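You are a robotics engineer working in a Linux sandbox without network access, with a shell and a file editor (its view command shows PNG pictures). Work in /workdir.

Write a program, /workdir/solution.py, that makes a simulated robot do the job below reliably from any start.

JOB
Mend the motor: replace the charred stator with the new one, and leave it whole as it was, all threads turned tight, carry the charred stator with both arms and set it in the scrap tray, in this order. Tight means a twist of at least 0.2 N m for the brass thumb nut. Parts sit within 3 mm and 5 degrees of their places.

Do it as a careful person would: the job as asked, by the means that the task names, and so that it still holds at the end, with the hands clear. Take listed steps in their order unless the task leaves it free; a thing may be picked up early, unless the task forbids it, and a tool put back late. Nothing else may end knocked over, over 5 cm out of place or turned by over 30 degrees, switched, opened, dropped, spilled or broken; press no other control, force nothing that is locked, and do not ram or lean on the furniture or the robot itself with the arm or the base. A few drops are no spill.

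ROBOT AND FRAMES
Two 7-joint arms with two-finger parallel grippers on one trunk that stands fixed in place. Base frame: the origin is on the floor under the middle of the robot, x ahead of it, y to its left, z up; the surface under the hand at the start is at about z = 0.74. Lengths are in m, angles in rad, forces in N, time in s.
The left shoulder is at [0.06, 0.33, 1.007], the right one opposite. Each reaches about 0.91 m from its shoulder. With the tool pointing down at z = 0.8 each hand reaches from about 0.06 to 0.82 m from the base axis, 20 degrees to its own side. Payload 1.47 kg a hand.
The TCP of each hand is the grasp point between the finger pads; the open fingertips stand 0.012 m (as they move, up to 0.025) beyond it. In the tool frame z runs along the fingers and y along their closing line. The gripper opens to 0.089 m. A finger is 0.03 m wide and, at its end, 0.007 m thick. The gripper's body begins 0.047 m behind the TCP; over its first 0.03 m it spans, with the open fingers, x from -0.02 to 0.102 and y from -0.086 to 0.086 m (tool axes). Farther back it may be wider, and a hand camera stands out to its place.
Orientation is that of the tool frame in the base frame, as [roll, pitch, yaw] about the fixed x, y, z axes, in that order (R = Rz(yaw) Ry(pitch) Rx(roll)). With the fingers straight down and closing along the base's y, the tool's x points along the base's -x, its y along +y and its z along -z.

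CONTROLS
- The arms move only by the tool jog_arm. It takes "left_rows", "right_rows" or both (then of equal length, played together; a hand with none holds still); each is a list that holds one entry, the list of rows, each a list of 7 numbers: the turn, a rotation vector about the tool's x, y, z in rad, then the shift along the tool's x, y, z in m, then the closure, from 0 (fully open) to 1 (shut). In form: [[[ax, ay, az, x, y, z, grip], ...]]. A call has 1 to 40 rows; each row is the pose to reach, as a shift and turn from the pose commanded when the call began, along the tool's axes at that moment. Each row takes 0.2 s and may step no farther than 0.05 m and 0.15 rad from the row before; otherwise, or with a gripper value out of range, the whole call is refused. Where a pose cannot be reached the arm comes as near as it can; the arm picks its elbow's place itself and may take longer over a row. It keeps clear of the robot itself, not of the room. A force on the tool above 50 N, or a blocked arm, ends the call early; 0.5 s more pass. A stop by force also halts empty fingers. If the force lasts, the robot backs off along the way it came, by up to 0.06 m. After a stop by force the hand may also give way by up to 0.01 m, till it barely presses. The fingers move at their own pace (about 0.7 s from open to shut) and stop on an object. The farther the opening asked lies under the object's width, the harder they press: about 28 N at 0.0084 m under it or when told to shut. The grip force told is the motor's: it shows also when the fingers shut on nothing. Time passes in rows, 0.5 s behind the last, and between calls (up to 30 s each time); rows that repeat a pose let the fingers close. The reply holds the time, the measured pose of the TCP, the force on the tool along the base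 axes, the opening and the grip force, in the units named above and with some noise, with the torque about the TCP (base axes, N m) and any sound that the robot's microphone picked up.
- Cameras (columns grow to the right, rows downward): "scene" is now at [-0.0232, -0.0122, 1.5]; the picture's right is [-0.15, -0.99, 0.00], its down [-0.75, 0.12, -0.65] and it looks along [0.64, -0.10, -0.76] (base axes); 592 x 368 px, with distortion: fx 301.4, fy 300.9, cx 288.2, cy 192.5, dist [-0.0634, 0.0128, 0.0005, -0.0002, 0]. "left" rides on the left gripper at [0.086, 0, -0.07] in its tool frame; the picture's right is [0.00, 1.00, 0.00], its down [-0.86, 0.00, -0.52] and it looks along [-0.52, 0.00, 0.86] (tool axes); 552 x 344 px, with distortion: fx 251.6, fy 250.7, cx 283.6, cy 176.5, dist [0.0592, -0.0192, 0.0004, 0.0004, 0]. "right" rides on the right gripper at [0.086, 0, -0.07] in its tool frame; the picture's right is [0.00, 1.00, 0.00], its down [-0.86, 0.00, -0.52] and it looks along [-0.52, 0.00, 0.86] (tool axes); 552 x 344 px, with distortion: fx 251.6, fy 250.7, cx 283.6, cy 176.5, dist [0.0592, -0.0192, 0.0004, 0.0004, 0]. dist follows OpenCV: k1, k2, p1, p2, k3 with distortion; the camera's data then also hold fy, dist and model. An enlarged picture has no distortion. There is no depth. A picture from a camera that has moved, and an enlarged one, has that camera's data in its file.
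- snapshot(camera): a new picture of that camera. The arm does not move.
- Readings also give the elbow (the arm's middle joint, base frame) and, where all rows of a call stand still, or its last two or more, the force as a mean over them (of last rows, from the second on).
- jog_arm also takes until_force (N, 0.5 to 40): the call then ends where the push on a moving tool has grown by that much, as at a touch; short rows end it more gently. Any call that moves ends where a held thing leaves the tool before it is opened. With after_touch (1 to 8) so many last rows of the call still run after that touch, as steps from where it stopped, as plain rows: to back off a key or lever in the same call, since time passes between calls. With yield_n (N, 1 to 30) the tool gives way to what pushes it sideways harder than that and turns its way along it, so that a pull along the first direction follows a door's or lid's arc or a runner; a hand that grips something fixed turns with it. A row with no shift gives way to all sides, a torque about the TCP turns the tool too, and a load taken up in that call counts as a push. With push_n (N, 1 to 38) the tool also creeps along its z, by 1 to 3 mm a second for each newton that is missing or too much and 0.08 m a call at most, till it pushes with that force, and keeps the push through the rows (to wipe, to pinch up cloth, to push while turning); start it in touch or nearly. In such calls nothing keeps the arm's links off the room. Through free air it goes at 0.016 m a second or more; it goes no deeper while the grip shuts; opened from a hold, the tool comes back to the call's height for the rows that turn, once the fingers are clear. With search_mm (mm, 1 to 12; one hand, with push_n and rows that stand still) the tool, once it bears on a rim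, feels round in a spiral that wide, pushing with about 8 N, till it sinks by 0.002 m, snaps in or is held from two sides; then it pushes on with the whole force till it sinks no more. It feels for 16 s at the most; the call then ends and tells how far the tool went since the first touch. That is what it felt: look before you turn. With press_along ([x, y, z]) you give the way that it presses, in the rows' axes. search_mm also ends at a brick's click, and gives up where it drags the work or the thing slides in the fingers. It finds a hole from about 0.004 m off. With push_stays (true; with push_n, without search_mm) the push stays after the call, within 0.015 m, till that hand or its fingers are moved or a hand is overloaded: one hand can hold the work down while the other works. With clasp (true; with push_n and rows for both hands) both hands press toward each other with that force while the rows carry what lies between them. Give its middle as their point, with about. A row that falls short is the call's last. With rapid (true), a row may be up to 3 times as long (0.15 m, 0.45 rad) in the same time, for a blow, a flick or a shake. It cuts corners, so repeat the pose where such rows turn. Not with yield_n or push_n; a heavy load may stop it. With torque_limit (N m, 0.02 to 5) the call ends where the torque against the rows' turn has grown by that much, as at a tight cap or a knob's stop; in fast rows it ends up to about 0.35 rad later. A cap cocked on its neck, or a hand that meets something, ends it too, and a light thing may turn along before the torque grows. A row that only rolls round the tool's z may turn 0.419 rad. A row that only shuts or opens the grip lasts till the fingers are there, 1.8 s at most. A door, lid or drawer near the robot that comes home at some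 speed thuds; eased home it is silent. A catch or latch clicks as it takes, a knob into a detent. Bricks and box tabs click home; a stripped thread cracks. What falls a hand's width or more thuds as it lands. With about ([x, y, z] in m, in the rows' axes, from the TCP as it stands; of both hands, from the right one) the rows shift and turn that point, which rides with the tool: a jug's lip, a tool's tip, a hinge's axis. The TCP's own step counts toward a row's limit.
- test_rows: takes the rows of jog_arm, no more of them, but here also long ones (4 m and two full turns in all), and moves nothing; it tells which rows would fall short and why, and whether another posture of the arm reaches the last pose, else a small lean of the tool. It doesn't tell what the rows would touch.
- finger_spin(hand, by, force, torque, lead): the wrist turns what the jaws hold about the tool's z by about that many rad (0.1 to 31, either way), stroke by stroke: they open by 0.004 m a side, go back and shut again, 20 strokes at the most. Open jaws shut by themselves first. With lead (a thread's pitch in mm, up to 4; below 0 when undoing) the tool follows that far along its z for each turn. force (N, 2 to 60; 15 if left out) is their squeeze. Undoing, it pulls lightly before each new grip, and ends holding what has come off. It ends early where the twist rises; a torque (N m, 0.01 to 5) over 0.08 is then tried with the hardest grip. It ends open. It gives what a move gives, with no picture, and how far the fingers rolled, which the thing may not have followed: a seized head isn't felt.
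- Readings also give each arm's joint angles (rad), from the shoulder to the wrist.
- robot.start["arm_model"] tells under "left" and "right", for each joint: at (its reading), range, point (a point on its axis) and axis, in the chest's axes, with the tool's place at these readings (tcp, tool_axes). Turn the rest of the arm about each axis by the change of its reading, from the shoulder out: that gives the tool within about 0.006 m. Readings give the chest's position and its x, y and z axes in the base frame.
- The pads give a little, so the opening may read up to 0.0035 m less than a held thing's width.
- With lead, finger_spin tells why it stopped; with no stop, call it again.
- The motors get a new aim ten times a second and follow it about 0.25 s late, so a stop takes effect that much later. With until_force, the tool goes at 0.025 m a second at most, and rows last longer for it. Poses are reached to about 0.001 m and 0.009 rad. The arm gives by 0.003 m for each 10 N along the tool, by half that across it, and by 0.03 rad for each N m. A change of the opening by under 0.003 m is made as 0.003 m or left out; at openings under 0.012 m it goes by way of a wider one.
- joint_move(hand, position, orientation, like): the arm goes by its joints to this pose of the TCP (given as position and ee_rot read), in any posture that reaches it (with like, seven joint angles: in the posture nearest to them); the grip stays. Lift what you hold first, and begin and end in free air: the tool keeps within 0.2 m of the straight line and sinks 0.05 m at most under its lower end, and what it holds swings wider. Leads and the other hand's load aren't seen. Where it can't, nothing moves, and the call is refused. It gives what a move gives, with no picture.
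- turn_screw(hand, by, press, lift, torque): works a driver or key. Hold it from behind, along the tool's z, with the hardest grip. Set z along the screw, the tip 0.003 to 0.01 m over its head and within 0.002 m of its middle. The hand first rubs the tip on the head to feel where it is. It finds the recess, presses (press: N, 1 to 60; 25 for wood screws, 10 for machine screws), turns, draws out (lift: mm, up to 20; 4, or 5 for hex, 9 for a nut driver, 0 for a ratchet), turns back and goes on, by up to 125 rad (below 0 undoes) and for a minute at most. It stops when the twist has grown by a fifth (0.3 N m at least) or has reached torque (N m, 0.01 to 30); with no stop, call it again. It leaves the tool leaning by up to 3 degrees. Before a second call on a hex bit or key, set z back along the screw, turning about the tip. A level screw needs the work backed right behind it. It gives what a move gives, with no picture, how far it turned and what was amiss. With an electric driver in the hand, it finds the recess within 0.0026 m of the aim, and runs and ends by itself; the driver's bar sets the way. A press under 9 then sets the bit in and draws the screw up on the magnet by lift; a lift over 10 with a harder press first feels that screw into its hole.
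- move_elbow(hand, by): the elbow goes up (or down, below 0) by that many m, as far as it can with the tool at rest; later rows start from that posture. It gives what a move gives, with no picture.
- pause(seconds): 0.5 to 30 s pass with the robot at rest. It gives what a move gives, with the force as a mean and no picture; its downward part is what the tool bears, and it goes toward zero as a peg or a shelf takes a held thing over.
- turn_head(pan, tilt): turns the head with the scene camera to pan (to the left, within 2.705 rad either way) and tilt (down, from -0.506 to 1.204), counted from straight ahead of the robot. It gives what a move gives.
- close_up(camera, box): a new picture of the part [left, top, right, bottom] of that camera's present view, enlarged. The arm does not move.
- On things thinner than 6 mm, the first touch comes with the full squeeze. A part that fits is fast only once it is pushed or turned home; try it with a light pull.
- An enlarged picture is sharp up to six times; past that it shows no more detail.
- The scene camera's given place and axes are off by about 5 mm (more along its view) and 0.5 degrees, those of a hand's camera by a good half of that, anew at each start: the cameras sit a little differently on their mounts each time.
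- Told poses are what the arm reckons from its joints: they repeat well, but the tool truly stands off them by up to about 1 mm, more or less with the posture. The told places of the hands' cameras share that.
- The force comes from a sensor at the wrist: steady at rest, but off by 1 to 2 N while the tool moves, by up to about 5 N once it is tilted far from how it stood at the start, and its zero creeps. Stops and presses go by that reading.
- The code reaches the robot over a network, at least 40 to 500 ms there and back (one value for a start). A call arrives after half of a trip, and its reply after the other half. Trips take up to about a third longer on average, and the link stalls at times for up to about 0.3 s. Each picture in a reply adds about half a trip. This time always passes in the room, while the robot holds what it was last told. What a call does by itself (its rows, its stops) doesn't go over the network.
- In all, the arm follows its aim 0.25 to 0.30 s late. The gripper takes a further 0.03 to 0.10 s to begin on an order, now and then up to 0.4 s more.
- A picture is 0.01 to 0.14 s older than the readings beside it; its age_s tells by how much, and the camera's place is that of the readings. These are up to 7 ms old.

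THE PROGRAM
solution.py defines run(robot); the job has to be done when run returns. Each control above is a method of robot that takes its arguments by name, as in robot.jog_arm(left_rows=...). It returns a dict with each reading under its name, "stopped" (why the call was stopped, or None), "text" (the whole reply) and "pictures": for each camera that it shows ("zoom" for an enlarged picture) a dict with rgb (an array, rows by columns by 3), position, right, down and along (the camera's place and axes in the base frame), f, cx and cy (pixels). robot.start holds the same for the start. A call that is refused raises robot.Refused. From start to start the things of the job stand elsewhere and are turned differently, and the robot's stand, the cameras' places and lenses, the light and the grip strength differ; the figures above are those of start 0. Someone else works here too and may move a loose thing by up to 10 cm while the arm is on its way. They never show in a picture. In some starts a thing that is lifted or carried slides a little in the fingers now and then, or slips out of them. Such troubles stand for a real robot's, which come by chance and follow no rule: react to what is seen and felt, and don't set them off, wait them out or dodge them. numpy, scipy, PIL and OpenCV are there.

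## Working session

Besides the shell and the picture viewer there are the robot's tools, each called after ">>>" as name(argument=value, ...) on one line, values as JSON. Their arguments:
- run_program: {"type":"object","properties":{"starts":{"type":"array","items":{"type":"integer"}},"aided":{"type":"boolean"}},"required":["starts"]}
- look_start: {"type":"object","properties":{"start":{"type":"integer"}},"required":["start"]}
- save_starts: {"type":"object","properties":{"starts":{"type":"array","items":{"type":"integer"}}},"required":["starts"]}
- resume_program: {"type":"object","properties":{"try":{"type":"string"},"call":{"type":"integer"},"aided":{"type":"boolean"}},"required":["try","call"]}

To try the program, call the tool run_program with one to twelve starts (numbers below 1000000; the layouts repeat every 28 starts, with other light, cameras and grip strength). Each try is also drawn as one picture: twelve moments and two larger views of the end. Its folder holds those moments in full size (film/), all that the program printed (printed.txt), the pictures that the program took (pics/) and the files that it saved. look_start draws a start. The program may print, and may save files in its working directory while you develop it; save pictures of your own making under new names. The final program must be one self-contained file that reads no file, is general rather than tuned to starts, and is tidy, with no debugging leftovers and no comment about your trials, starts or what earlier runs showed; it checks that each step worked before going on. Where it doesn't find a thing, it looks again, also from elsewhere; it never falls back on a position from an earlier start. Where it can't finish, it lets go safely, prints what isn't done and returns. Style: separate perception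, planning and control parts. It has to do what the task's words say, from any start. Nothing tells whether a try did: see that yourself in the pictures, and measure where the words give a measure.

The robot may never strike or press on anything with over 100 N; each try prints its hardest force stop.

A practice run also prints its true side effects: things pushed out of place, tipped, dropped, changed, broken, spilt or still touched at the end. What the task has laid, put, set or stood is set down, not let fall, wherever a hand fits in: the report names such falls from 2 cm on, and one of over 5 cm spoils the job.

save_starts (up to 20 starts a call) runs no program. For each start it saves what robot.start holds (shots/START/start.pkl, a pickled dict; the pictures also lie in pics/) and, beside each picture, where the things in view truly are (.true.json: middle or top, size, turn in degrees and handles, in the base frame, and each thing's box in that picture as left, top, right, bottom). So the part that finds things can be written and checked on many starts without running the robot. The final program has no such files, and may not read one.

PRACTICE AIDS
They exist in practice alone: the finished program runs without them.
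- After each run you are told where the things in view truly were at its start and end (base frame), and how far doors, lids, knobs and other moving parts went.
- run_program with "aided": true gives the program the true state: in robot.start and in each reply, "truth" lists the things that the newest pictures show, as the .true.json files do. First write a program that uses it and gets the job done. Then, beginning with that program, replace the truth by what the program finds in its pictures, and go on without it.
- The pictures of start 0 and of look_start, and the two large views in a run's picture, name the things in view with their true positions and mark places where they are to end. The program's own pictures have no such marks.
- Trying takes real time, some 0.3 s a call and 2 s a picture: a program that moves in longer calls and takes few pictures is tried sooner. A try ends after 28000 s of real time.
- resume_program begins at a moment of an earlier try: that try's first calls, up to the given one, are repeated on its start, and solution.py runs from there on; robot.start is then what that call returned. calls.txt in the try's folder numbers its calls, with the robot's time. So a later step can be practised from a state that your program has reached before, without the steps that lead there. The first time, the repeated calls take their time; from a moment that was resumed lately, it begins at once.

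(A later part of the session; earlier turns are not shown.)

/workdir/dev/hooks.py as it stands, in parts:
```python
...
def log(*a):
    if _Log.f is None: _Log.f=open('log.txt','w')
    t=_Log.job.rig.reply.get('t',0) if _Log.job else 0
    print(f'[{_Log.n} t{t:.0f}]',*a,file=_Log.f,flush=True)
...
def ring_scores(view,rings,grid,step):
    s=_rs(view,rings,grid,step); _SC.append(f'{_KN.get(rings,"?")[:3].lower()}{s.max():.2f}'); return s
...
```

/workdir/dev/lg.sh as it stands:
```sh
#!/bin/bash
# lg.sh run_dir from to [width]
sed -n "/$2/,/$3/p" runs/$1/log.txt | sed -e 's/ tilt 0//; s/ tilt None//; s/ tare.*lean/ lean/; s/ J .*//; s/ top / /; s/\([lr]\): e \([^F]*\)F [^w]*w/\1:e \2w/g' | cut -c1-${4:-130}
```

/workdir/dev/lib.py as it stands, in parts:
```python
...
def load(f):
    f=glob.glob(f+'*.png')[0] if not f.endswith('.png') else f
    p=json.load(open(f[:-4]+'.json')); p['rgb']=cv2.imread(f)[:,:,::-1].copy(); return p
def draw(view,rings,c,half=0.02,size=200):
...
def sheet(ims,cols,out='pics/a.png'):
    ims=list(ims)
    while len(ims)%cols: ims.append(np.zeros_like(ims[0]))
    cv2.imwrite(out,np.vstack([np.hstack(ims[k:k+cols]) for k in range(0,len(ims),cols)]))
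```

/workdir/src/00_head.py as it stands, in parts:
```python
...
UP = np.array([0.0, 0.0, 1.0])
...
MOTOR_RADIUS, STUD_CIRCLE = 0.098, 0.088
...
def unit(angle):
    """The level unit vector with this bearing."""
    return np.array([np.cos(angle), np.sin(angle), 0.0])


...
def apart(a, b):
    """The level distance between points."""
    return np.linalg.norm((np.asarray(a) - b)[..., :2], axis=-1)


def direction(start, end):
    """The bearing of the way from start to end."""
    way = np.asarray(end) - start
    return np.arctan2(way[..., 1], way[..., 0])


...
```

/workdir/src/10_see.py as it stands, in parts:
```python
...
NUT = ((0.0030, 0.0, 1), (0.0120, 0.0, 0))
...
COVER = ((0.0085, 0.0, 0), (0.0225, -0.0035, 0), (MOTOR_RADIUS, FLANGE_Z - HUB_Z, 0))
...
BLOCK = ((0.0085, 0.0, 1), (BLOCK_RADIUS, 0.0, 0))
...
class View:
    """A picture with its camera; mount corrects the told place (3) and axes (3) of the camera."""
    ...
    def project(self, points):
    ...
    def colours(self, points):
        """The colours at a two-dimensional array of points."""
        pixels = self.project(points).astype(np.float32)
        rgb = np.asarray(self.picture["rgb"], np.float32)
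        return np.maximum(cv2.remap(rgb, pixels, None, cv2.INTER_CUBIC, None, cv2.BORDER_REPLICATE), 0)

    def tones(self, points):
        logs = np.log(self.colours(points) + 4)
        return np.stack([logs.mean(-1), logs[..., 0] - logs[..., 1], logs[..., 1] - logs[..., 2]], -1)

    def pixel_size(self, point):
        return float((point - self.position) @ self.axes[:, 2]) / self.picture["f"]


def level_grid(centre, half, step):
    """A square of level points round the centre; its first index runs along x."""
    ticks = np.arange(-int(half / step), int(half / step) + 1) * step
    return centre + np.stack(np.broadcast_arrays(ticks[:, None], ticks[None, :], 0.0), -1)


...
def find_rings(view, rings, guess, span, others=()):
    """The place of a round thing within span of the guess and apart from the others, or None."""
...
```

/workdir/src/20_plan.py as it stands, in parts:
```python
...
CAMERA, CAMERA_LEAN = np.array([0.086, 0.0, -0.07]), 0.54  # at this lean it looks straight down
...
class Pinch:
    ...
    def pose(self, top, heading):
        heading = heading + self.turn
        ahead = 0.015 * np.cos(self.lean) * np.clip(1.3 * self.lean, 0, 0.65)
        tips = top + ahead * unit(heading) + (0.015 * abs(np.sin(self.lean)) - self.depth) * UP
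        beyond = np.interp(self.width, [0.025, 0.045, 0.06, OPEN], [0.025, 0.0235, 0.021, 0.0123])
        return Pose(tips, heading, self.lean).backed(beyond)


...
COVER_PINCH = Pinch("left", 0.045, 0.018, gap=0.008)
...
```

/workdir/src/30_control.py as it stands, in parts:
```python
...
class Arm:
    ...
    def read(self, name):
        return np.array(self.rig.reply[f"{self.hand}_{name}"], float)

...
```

View /tmp/m.png

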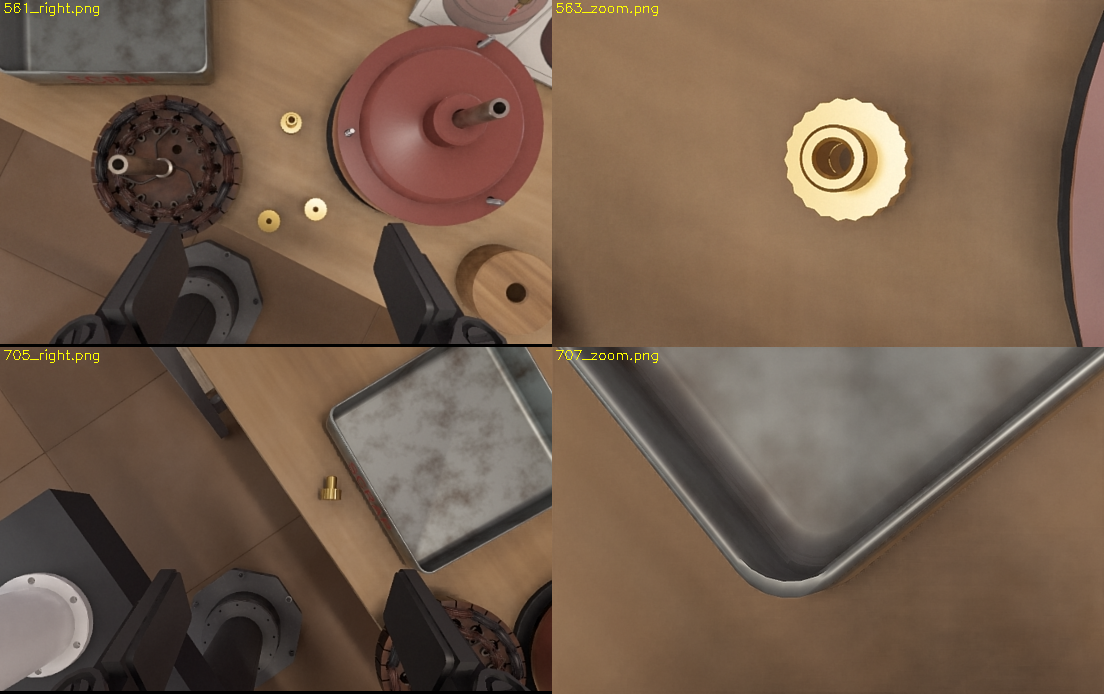

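```bash
cd /workdir && sed -n '/put things back/,$p' runs/027_start9/log.txt | grep -v "JUMP.*-555\|JUMP.*tray" | cut -c1-150 | tail -14; grep -c . runs/027_start9/log.txt; for s in 17 24; do sed -n '/put things back/,$p' runs/027_start$s/log.txt | grep "BLOCK" | cut -c1-150; done; cat dev/lib.py | head -40
```

```text
[861 t1836] ===== put things back
[864 t1846] move_elbow r 0.8 -0.0 -0.8 2.0 -0.0 1.2 0.0 at 530 -330 999 dt 1.2
[865 t1846] joint_move r 0.3 -0.0 -0.3 2.0 -0.0 1.2 0.0 at 530 -330 1000 dt 3.3
[869 t1854] stereo r BLOCK 629.4 -313.1 771.8 off -1.2 1.6 1.8 ~round sta d -0.6 0.9 z0.755 yaw -76.0 tilt 0 | blo0.44 blo0.37
[876 t1872] stereo r BLOCK 629.0 -313.5 775.4 off -0.3 -0.4 5.4 ~round sta d -1.0 0.5 z0.755 yaw -76.0 tilt 0 | blo0.46 blo0.36
[880 t1877] stereo r BLOCK 630.1 -314.5 758.5 off 1.1 -1.0 -16.9 ~round sta d 0.1 -0.5 z0.755 yaw -76.0 tilt 0 | blo0.45 blo0.39
[887 t1894] stereo r BLOCK 630.1 -313.1 771.1 off -0.0 1.4 1.1 ~round sta d 0.1 0.9 z0.755 yaw -76.0 tilt 0 | blo0.44 blo0.35
[891 t1899] stereo r BLOCK 628.9 -313.4 775.8 off -1.2 -0.2 4.7 ~round sta d -1.1 0.6 z0.755 yaw -76.0 tilt 0 | blo0.44 blo0.38
[898 t1917] stereo r BLOCK 629.0 -313.1 770.8 off 0.1 0.3 0.8 ~round sta d -1.0 0.9 z0.755 yaw -76.0 tilt 0 | blo0.44 blo0.36
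[902 t1922] stereo r BLOCK 629.5 -314.3 762.6 off 0.4 -1.2 -8.2 ~round sta d -0.5 -0.3 z0.755 yaw -76.0 tilt 0 | blo0.44 blo0.38
[909 t1940] stereo r BLOCK 629.2 -313.0 771.5 off -0.3 1.2 1.5 ~round sta d -0.8 1.0 z0.755 yaw -76.0 tilt 0 | blo0.44 blo0.35
[910 t1945] END
1573
[873 t1613] stereo r BLOCK None  | blo0.44 blo0.33
[879 t1618] stereo r BLOCK 628.5 -311.8 773.9 off -0.1 0.7 3.9 ~round sta d -0.5 -0.8 z0.755 yaw -98.0 tilt 0 | blo0.50 blo0.45 blo0.35
[887 t1638] stereo r BLOCK 732.1 -353.9 764.6 off -2.5 -1.5 -5.4 ~round sta d -0.9 -1.9 z0.755 yaw -94.0 tilt 0 | blo0.49 blo0.37
[877 t1796] stereo r BLOCK 590.5 -343.8 766.5 off 1.0 0.3 -3.5 ~round sta d 1.5 -0.8 z0.755 yaw -86.0 tilt 0 | blo0.46 blo0.34
[885 t1818] stereo r BLOCK 732.8 -414.9 766.6 off -1.6 0.4 -3.4 ~round sta d -0.2 -1.9 z0.755 yaw -81.0 tilt 0 | blo0.53 blo0.38
import pickle,glob,json,sys,time
for _f in sorted(glob.glob('src/*.py')): exec(open(_f).read())
np.set_printoptions(precision=4,suppress=True,linewidth=200)
def load(f):
    f=glob.glob(f+'*.png')[0] if not f.endswith('.png') else f
    p=json.load(open(f[:-4]+'.json')); p['rgb']=cv2.imread(f)[:,:,::-1].copy(); return p
def draw(view,rings,c,half=0.02,size=200):
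    step=2*half/size
    im=view.colours(level_grid(np.array(c,float),half+1e-6,step))[:size,:size,::-1].clip(0,255).astype(np.uint8).copy()
    for r,dz,s in rings:
        for a in np.arange(0,6.28,0.2):
            X=c+dz*UP+r*unit(a); d=X-view.position; Y=view.position+d*(c[2]-view.position[2])/d[2]
            i,j=np.round((Y-c)[:2]/step+size/2).astype(int)
            if 0<=i<size and 0<=j<size: im[i,j]=(0,255,0)
    return im
def sheet(ims,cols,out='pics/a.png'):
    ims=list(ims)
    while len(ims)%cols: ims.append(np.zeros_like(ims[0]))
    cv2.imwrite(out,np.vstack([np.hstack(ims[k:k+cols]) for k in range(0,len(ims),cols)]))
```

```bash
cd /workdir && cat > dev/t_brass.py <<'EOF'
exec(open('dev/lib.py').read())
ims=[]
def show(f,c,half):
    v=View(load(f)); g=level_grid(np.array(c),half+1e-6,half/100); t=v.tones(g)[:200,:200]
    rgb=v.colours(g)[:200,:200,::-1].clip(0,255).astype(np.uint8)
    b=t[...,2]-t[...,1]; m=np.median(b); print(f, 'wood',np.median(t.reshape(-1,3),0),'max',np.percentile(b-m,99))
    ims.append(rgb); ims.append(cv2.cvtColor(np.clip(128+(b-m)*250,0,255).astype(np.uint8),cv2.COLOR_GRAY2BGR))
show('runs/027_start10/pics/561_right',[.6,-.06,.755],.12)
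show('runs/027_start10/pics/563_zoom',[.652,-.046,.752],.025)
show('runs/022_start0/pics/705_right',[.46,.25,.752],.06)
import os
fs=sorted(glob.glob('runs/027_start9/pics/*zoom.png'),key=lambda f:int(f.split('/')[-1].split('_')[0]))
v=View(load(fs[-1])); ims.append(draw(v,BLOCK,np.array([.6292,-.313,.77]),.055)); v=View(load(fs[-2])); ims.append(draw(v,BLOCK,np.array([.6292,-.313,.77]),.055))
for r in (.0075,.008,.0085,.009,.0095,.01,.043,.044,.045,.046):
    g=level_grid(np.array([.6292,-.313,.77]),.006,.0004); print(r,round(ring_scores(v,((r,0,1 if r<.02 else 0),),g,.0004).max(),2),end='; ')
sheet(ims,4)
EOF
python3 dev/t_brass.py
```

```text
runs/027_start10/pics/561_right wood [4.6708 0.2381 0.2538] max 0.25853568
runs/027_start10/pics/563_zoom wood [4.756  0.2301 0.2674] max 0.40023443
runs/022_start0/pics/705_right wood [4.7777 0.2284 0.26  ] max 0.33961415
0.0075 0.57; 0.008 0.54; 0.0085 0.53; 0.009 0.65; 0.0095 0.78; 0.01 0.95; 0.043 0.74; 0.044 0.6; 0.045 0.47; 0.046 0.4; 
```

View /workdir/pics/a.png

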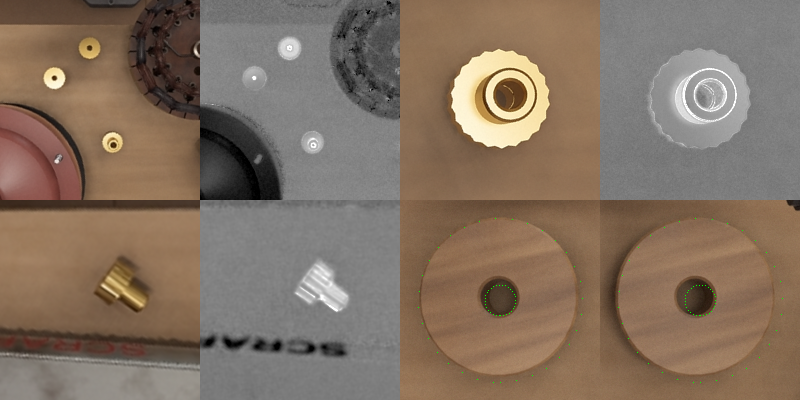

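```bash
cd /workdir && cat > dev/t_brass2.py <<'EOF'
exec(open('dev/lib.py').read())
import re
for d in sorted(glob.glob('runs/02[27]_start*')):
    P={tuple(round(float(x)) for x in m) for m in re.findall(r'stereo . NUT ([-\d.]+) ([-\d.]+) 7[67]',open(d+'/log.txt').read())}
    out=[];wb=[]
    for f in glob.glob(d+'/pics/*zoom.json'):
        p=json.load(open(f)); p['rgb']=np.zeros((344,552,3)); v=View(p)
        for x,y in P:
            c=np.array([x/1e3,y/1e3,.768])
            if np.abs(v.project(c)-[276,172]).max()<25 and v.pixel_size(c)<.0003:
                v=View(load(f[:-5]+'.png')); c=find_rings(v,NUT,c,.006)
                if c is None: break
                g=level_grid(c,.024,.0005); t=v.tones(g); b=t[...,2]-t[...,1]; r=apart(g,c)
                out.append(b[r<.011].mean()-np.median(b[r>.018])); wb.append(np.median(b[r>.018])); break
    print(d[5:],len(out),np.round(np.percentile(out,[0,50,100]),2),'wood',np.round(np.percentile(wb,[0,100]),2))
EOF
python3 dev/t_brass2.py
```

```text
022_start0 12 [0.07 0.1  0.34] wood [0.03 0.05]
022_start10 6 [0.03 0.11 0.21] wood [0.04 0.05]
022_start14 8 [0.02 0.1  0.32] wood [0.02 0.04]
022_start3 12 [-0.01  0.08  0.32] wood [0.06 0.07]
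022_start5 12 [0.09 0.17 0.31] wood [0.05 0.06]
022_start7 12 [0.04 0.1  0.32] wood [0.04 0.06]
027_start0 12 [0.06 0.08 0.11] wood [0.04 0.04]
027_start1 12 [-0.04  0.05  0.17] wood [0.07 0.11]
027_start10 8 [0.04 0.11 0.25] wood [0.03 0.05]
027_start14 10 [-0.    0.06  0.17] wood [0.02 0.05]
027_start17 12 [-0.04  0.1   0.33] wood [0.09 0.11]
027_start24 12 [0.08 0.16 0.33] wood [0.02 0.03]
027_start7 12 [0.05 0.11 0.23] wood [0.04 0.06]
027_start9 12 [0.09 0.2  0.33] wood [0.03 0.04]
```

```bash
cd /workdir && python3 - <<'EOF'
import re,glob,collections,numpy as np
S=collections.defaultdict(list)
for f in glob.glob('runs/02[27]_start*/log.txt'):
    for l in open(f):
        if '] stereo' in l and 'None  |' not in l:
            for k,v in re.findall(r'([a-z]{3})(\d\.\d\d)',l.split('|')[-1])[-2:]: S[k].append(float(v))
        if '] stereo' in l:
            for k,v in re.findall(r'([a-z]{3})(\d\.\d\d)',l.split('|')[-1])[:-2]: S['pre-'+k].append(float(v))
        if '] triad' in l:
            for k,v in re.findall(r'([a-z]{3})(\d\.\d\d)',l): S['tri-'+k].append(float(v))
for k,v in sorted(S.items()): print(k,len(v),np.sort(v)[:7],np.median(v))
EOF
```

```text
bea 56 [0.92 0.92 0.92 0.93 0.93 0.93 0.93] 0.95
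blo 28 [0.34 0.35 0.35 0.35 0.36 0.36 0.36] 0.41500000000000004
cov 54 [0.62 0.62 0.66 0.66 0.66 0.66 0.67] 0.825
hou 28 [0.77 0.77 0.78 0.78 0.79 0.79 0.79] 0.79
nut 250 [0.42 0.43 0.45 0.45 0.46 0.47 0.48] 0.85
pre-blo 1 [0.5] 0.5
pre-mot 14 [0.76 0.76 0.76 0.81 0.83 0.84 0.85] 0.85
pre-nut 2 [0.76 0.98] 0.87
pre-sta 14 [0.74 0.75 0.75 0.77 0.77 0.78 0.78] 0.785
sha 338 [0.63 0.65 0.65 0.65 0.67 0.69 0.69] 0.84
stu 84 [0.37 0.69 0.69 0.7  0.71 0.72 0.72] 0.79
tri-cov 27 [0.36 0.38 0.41 0.41 0.43 0.43 0.44] 0.6
tri-hol 122 [0. 0. 0. 0. 0. 0. 0.] 0.87
tri-stu 42 [0.67 0.68 0.69 0.7  0.7  0.7  0.7 ] 0.72
```

```bash
cd /workdir && grep -h "\] stereo . NUT [0-9]" runs/02[27]_start*/log.txt | grep -v "tilt 180" | awk '{print $(NF-1); print $NF}' | sed 's/nut//' | sort -n | head -12 | tr '\n' ' '; echo; grep  "stu0.37" runs/02[27]_start*/log.txt | cut -c1-170; grep "triad.*cov0.[34]" runs/02[27]_start*/log.txt | cut -c1-190 | head -5
```

```text
0.64 0.67 0.68 0.68 0.69 0.69 0.69 0.69 0.69 0.69 0.69 0.70 
runs/022_start7/log.txt:[866 t1494] stereo l STUD 677.2 47.0 803.9 off 6.6 -3.8 -7.1 ~maroon to d -32.8 80.0 z0.811 yaw -100.0 tilt 0 | stu0.37 stu0.82
runs/027_start0/log.txt:[415 t876] triad 598.3 -78.0 820.1 0.0528 0.04312262947645326 [None, None, '-0.0097 r89.6'] cov0.41 hol0.97 hol0.17 hol0.16 hol0.89
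runs/027_start0/log.txt:[422 t885] triad 604.9 -82.5 820.4 -0.0572 -0.06805981985793855 ['-0.0109 r90.3', '-0.0165 r87.4', '0.0144 r88.8'] cov0.41 hol0.91 hol0.90 hol0.72 hol0.92
runs/027_start0/log.txt:[429 t894] triad 603.5 -81.3 821.1 0.0068 -0.0011154312056487446 ['-0.0099 r89.6', '-0.0079 r87.3', '0.0125 r88.7'] cov0.43 hol0.96 hol0.86 hol0.81 hol0.90
runs/027_start0/log.txt:[435 t901] triad 603.5 -80.6 823.5 0.0068 0.0034009296589611916 ['-0.0034 r90.1', '-0.0098 r87.3', '0.0088 r89.0'] cov0.44 hol0.97 hol0.92 hol0.79 hol0.90
runs/027_start1/log.txt:[486 t950] triad 654.5 -31.1 819.1 0.0088 0.014915259570100523 ['-0.0062 r89.9', None, '0.0184 r88.5'] cov0.36 hol0.90 hol0.92 hol0.25 hol0.87
```

```bash
cd /workdir && for s in 0 1 7 9 10 14 17 24; do echo "$s: $(sed -n '/fit the cover/,/=====.*nut 1/p' runs/027_start$s/log.txt | grep -c 'lower.*True') touches; $(sed -n '/fit the cover/,/=====.*nut 1/p' runs/027_start$s/log.txt | grep -o 'cov0\... hol' | cut -c4-7 | tr '\n' ' ')"; done; dev/lg.sh 027_start0 "fit the cover" "nut 1" 140 | grep -v JUMP | sed -n '8,26p'; ls runs/027_start0/pics | grep -E "^4[4-9].*left.png" | tr '\n' ' '
```

```text
0: 10 touches; 0.60 0.41 0.41 0.43 0.44 
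1: 4 touches; 0.57 0.36 0.38 0.43 
7: 1 touches; 0.75 0.57 
9: 1 touches; 0.73 0.60 
10: 1 touches; 0.70 0.72 
14: 1 touches; 0.57 0.52 
17: 1 touches; 0.65 0.54 
24: 1 touches; 0.76 0.72 
[405 t863] carry  602.4 -80.5 913.0 h -0.65 F -0.2 -0.6 -3.9 l:e 0.1 0.1 -0.6 w 44.5 g 28
[406 t863] triad 602.8 -81.3 880.4 0.0008 -0.000146524134491368 ['-0.0042 r88.6', '-0.0009 r89.6', '0.0056 r88.4'] hol0.94 cov0.60 hol0.90 h
[408 t868] lower 890.0 False 601.9 -79.7 890.0 h -0.65 F 0.4 -0.3 -3.5 l:e 0.6 0.3 -0.8 w 44.5 g 27
[409 t869] lower 888.0 False 601.9 -79.7 888.0 h -0.65 F 0.1 -0.1 -3.6 l:e 0.7 0.1 -0.2 w 44.5 g 27
[410 t870] lower 886.0 False 601.9 -79.7 886.0 h -0.65 F 0.5 -0.4 -3.3 l:e -0.6 0.3 0.1 w 44.5 g 28
[411 t872] lower 879.5 False 601.9 -79.7 879.5 h -0.65 F -0.1 -0.3 -3.2 l:e -0.2 0.2 -0.2 w 44.5 g 28
[412 t874] lower 856.0 False 601.9 -79.7 856.0 h -0.65 F -0.0 -0.1 -3.4 l:e -0.1 -0.2 -1.0 w 44.5 g 28
[413 t875] lower 854.0 False 601.9 -79.7 854.0 h -0.65 F 0.2 -0.4 -3.1 l:e -0.2 -0.3 0.5 w 44.5 g 28
[414 t876] lower 852.0 False 601.9 -79.7 852.0 h -0.65 F 0.3 0.2 -3.0 l:e 0.2 -0.3 0.1 w 44.5 g 28
[415 t876] triad 598.3 -78.0 820.1 0.0528 0.04312262947645326 [None, None, '-0.0097 r89.6'] cov0.41 hol0.97 hol0.17 hol0.16 hol0.89
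[417 t880] lower 849.0 True 606.0 -82.3 849.2 h -0.70 F -3.4 3.4 -2.7 l:e -1.2 1.4 -0.0 w 44.5 g 28
[419 t883] lower 856.0 False 606.0 -82.3 856.0 h -0.70 F -3.2 2.8 -3.3 l:e -1.3 1.5 -1.0 w 44.5 g 28
[420 t884] lower 854.0 False 606.0 -82.3 854.0 h -0.70 F -3.0 2.9 -2.0 l:e 0.4 0.6 1.1 w 44.5 g 28
[421 t885] lower 852.0 False 606.0 -82.3 852.0 h -0.70 F -2.9 2.5 -3.0 l:e -0.1 0.0 0.4 w 44.5 g 28
[422 t885] triad 604.9 -82.5 820.4 -0.0572 -0.06805981985793855 ['-0.0109 r90.3', '-0.0165 r87.4', '0.0144 r88.8'] cov0.41 hol0.91 hol0.90 h
[424 t889] lower 849.0 True 604.2 -80.3 849.0 h -0.64 F -2.8 2.8 -2.7 l:e -0.4 0.1 -0.5 w 44.5 g 28
[426 t892] lower 856.0 False 604.2 -80.3 856.0 h -0.64 F -2.8 2.4 -4.9 l:e -0.3 0.1 -1.9 w 44.5 g 28
[427 t893] lower 854.0 False 604.2 -80.3 854.0 h -0.64 F -3.2 2.5 -3.3 l:e 0.1 -0.4 0.3 w 44.5 g 28
[428 t894] lower 852.0 False 604.2 -80.3 852.0 h -0.64 F -3.9 3.0 -2.4 l:e -0.2 -0.6 1.1 w 44.5 g 28
443_left.png 459_left.png 468_left.png 475_left.png 483_left.png 489_left.png 
```

```bash
cd /workdir && cat > dev/t_cov.py <<'EOF'
exec(open('dev/lib.py').read())
import pickle
d='runs/027_start0'
st=pickle.load(open(sorted(glob.glob(d+'/state_*'),key=lambda f:int(f.split('_')[-1][:-4]))[0],'rb')); m=st[2]['left']
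ims=[]
for f,c in (('459',[.6028,-.0813,.9124]),('468',[.6019,-.0797,.852])):
    p=load(f'{d}/pics/{f}_left'); v=View(p,m); im=p['rgb'][:,:,::-1].copy()
    for r,dz,s in COVER:
        for a in np.arange(0,6.28,.1):
            u=v.project(np.array(c)+dz*UP+r*unit(a)); cv2.circle(im,(int(round(u[0])),int(round(u[1]))),0,(0,255,0))
    ims.append(im)
sheet(ims,2)
EOF
python3 dev/t_cov.py
```

```text
(no output)
```

View /workdir/pics/a.png

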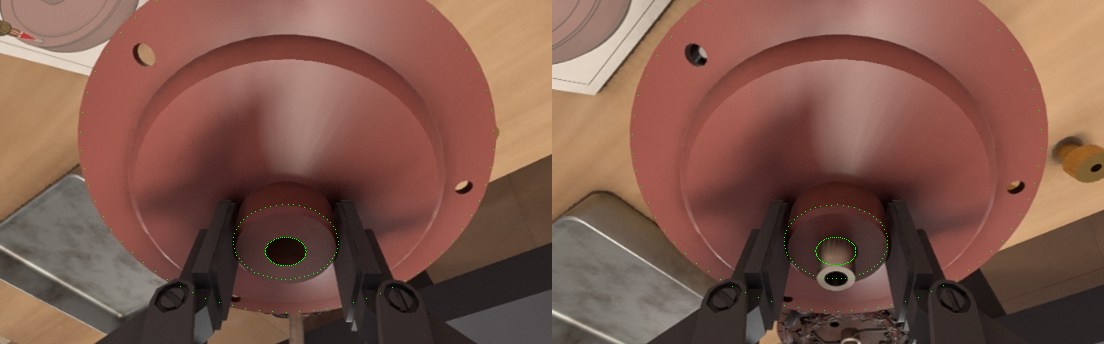

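```bash
cd /workdir && cat > dev/t_cov.py <<'EOF'
exec(open('dev/lib.py').read())
import pickle,re
SETS={'all':COVER,'dome':((0.070,-.0205,0),(0.0765,-.029,0),(MOTOR_RADIUS,-.032,0)),'hub+fl':COVER[1:],'fl':COVER[2:]}
for d in sorted(glob.glob('runs/027_start*')):
    st=pickle.load(open(sorted(glob.glob(d+'/state_*'),key=lambda f:int(f.split('_')[-1][:-4]))[0],'rb')); m=st[2]['left']; mot=st[1]['motor']
    L=open(d+'/log.txt').read(); L=L[L.index('fit the cover'):]; lean=float(re.search(r'\] take .*? lean ([\d.]+)',L).group(1))
    n=0
    for f in sorted(glob.glob(d+'/pics/*_left.json')):
        p=json.load(open(f)); y=np.array(p['right']); z=.857*np.array(p['along'])-.515*np.array(p['down']); A=np.c_[np.cross(y,z),y,z]
        tcp=np.array(p['position'])-A@CAMERA; h=np.arctan2(A[0,1],-A[1,1]); h=direction(0*y,np.cross(y,UP))
        off=replace(COVER_PINCH,lean=lean).pose(np.zeros(3),h).position; hub=tcp-off
        if apart(hub,mot)>.012 or abs(np.arcsin(z@unit(h))-lean)>.05 or hub[2]>.92: continue
        v=View(load(f[:-5]+'.png'),m); s=f'{d[9:]} {lean} z{hub[2]*1000:.0f}'
        for k,R in SETS.items():
            g=level_grid(hub,.008,.0004); c=find_rings(v,R,hub,.008)
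            s+=f' | {k} {ring_scores(v,R,g,.0004).max():.2f} '+('-' if c is None else ' '.join(f'{x*1000:.1f}' for x in ((c-hub)@unit(h),(c-hub)@unit(h+np.pi/2))))
        print(s); n+=1
        if n==2: break
EOF
python3 dev/t_cov.py
```

```text
start0 0.0 z912 | all 0.51 0.6 0.1 | dome 0.38 - | hub+fl 0.42 4.4 0.1 | fl 0.24 -
start0 0.0 z852 | all 0.42 4.5 0.1 | dome 0.37 - | hub+fl 0.43 4.5 0.1 | fl 0.23 -
```

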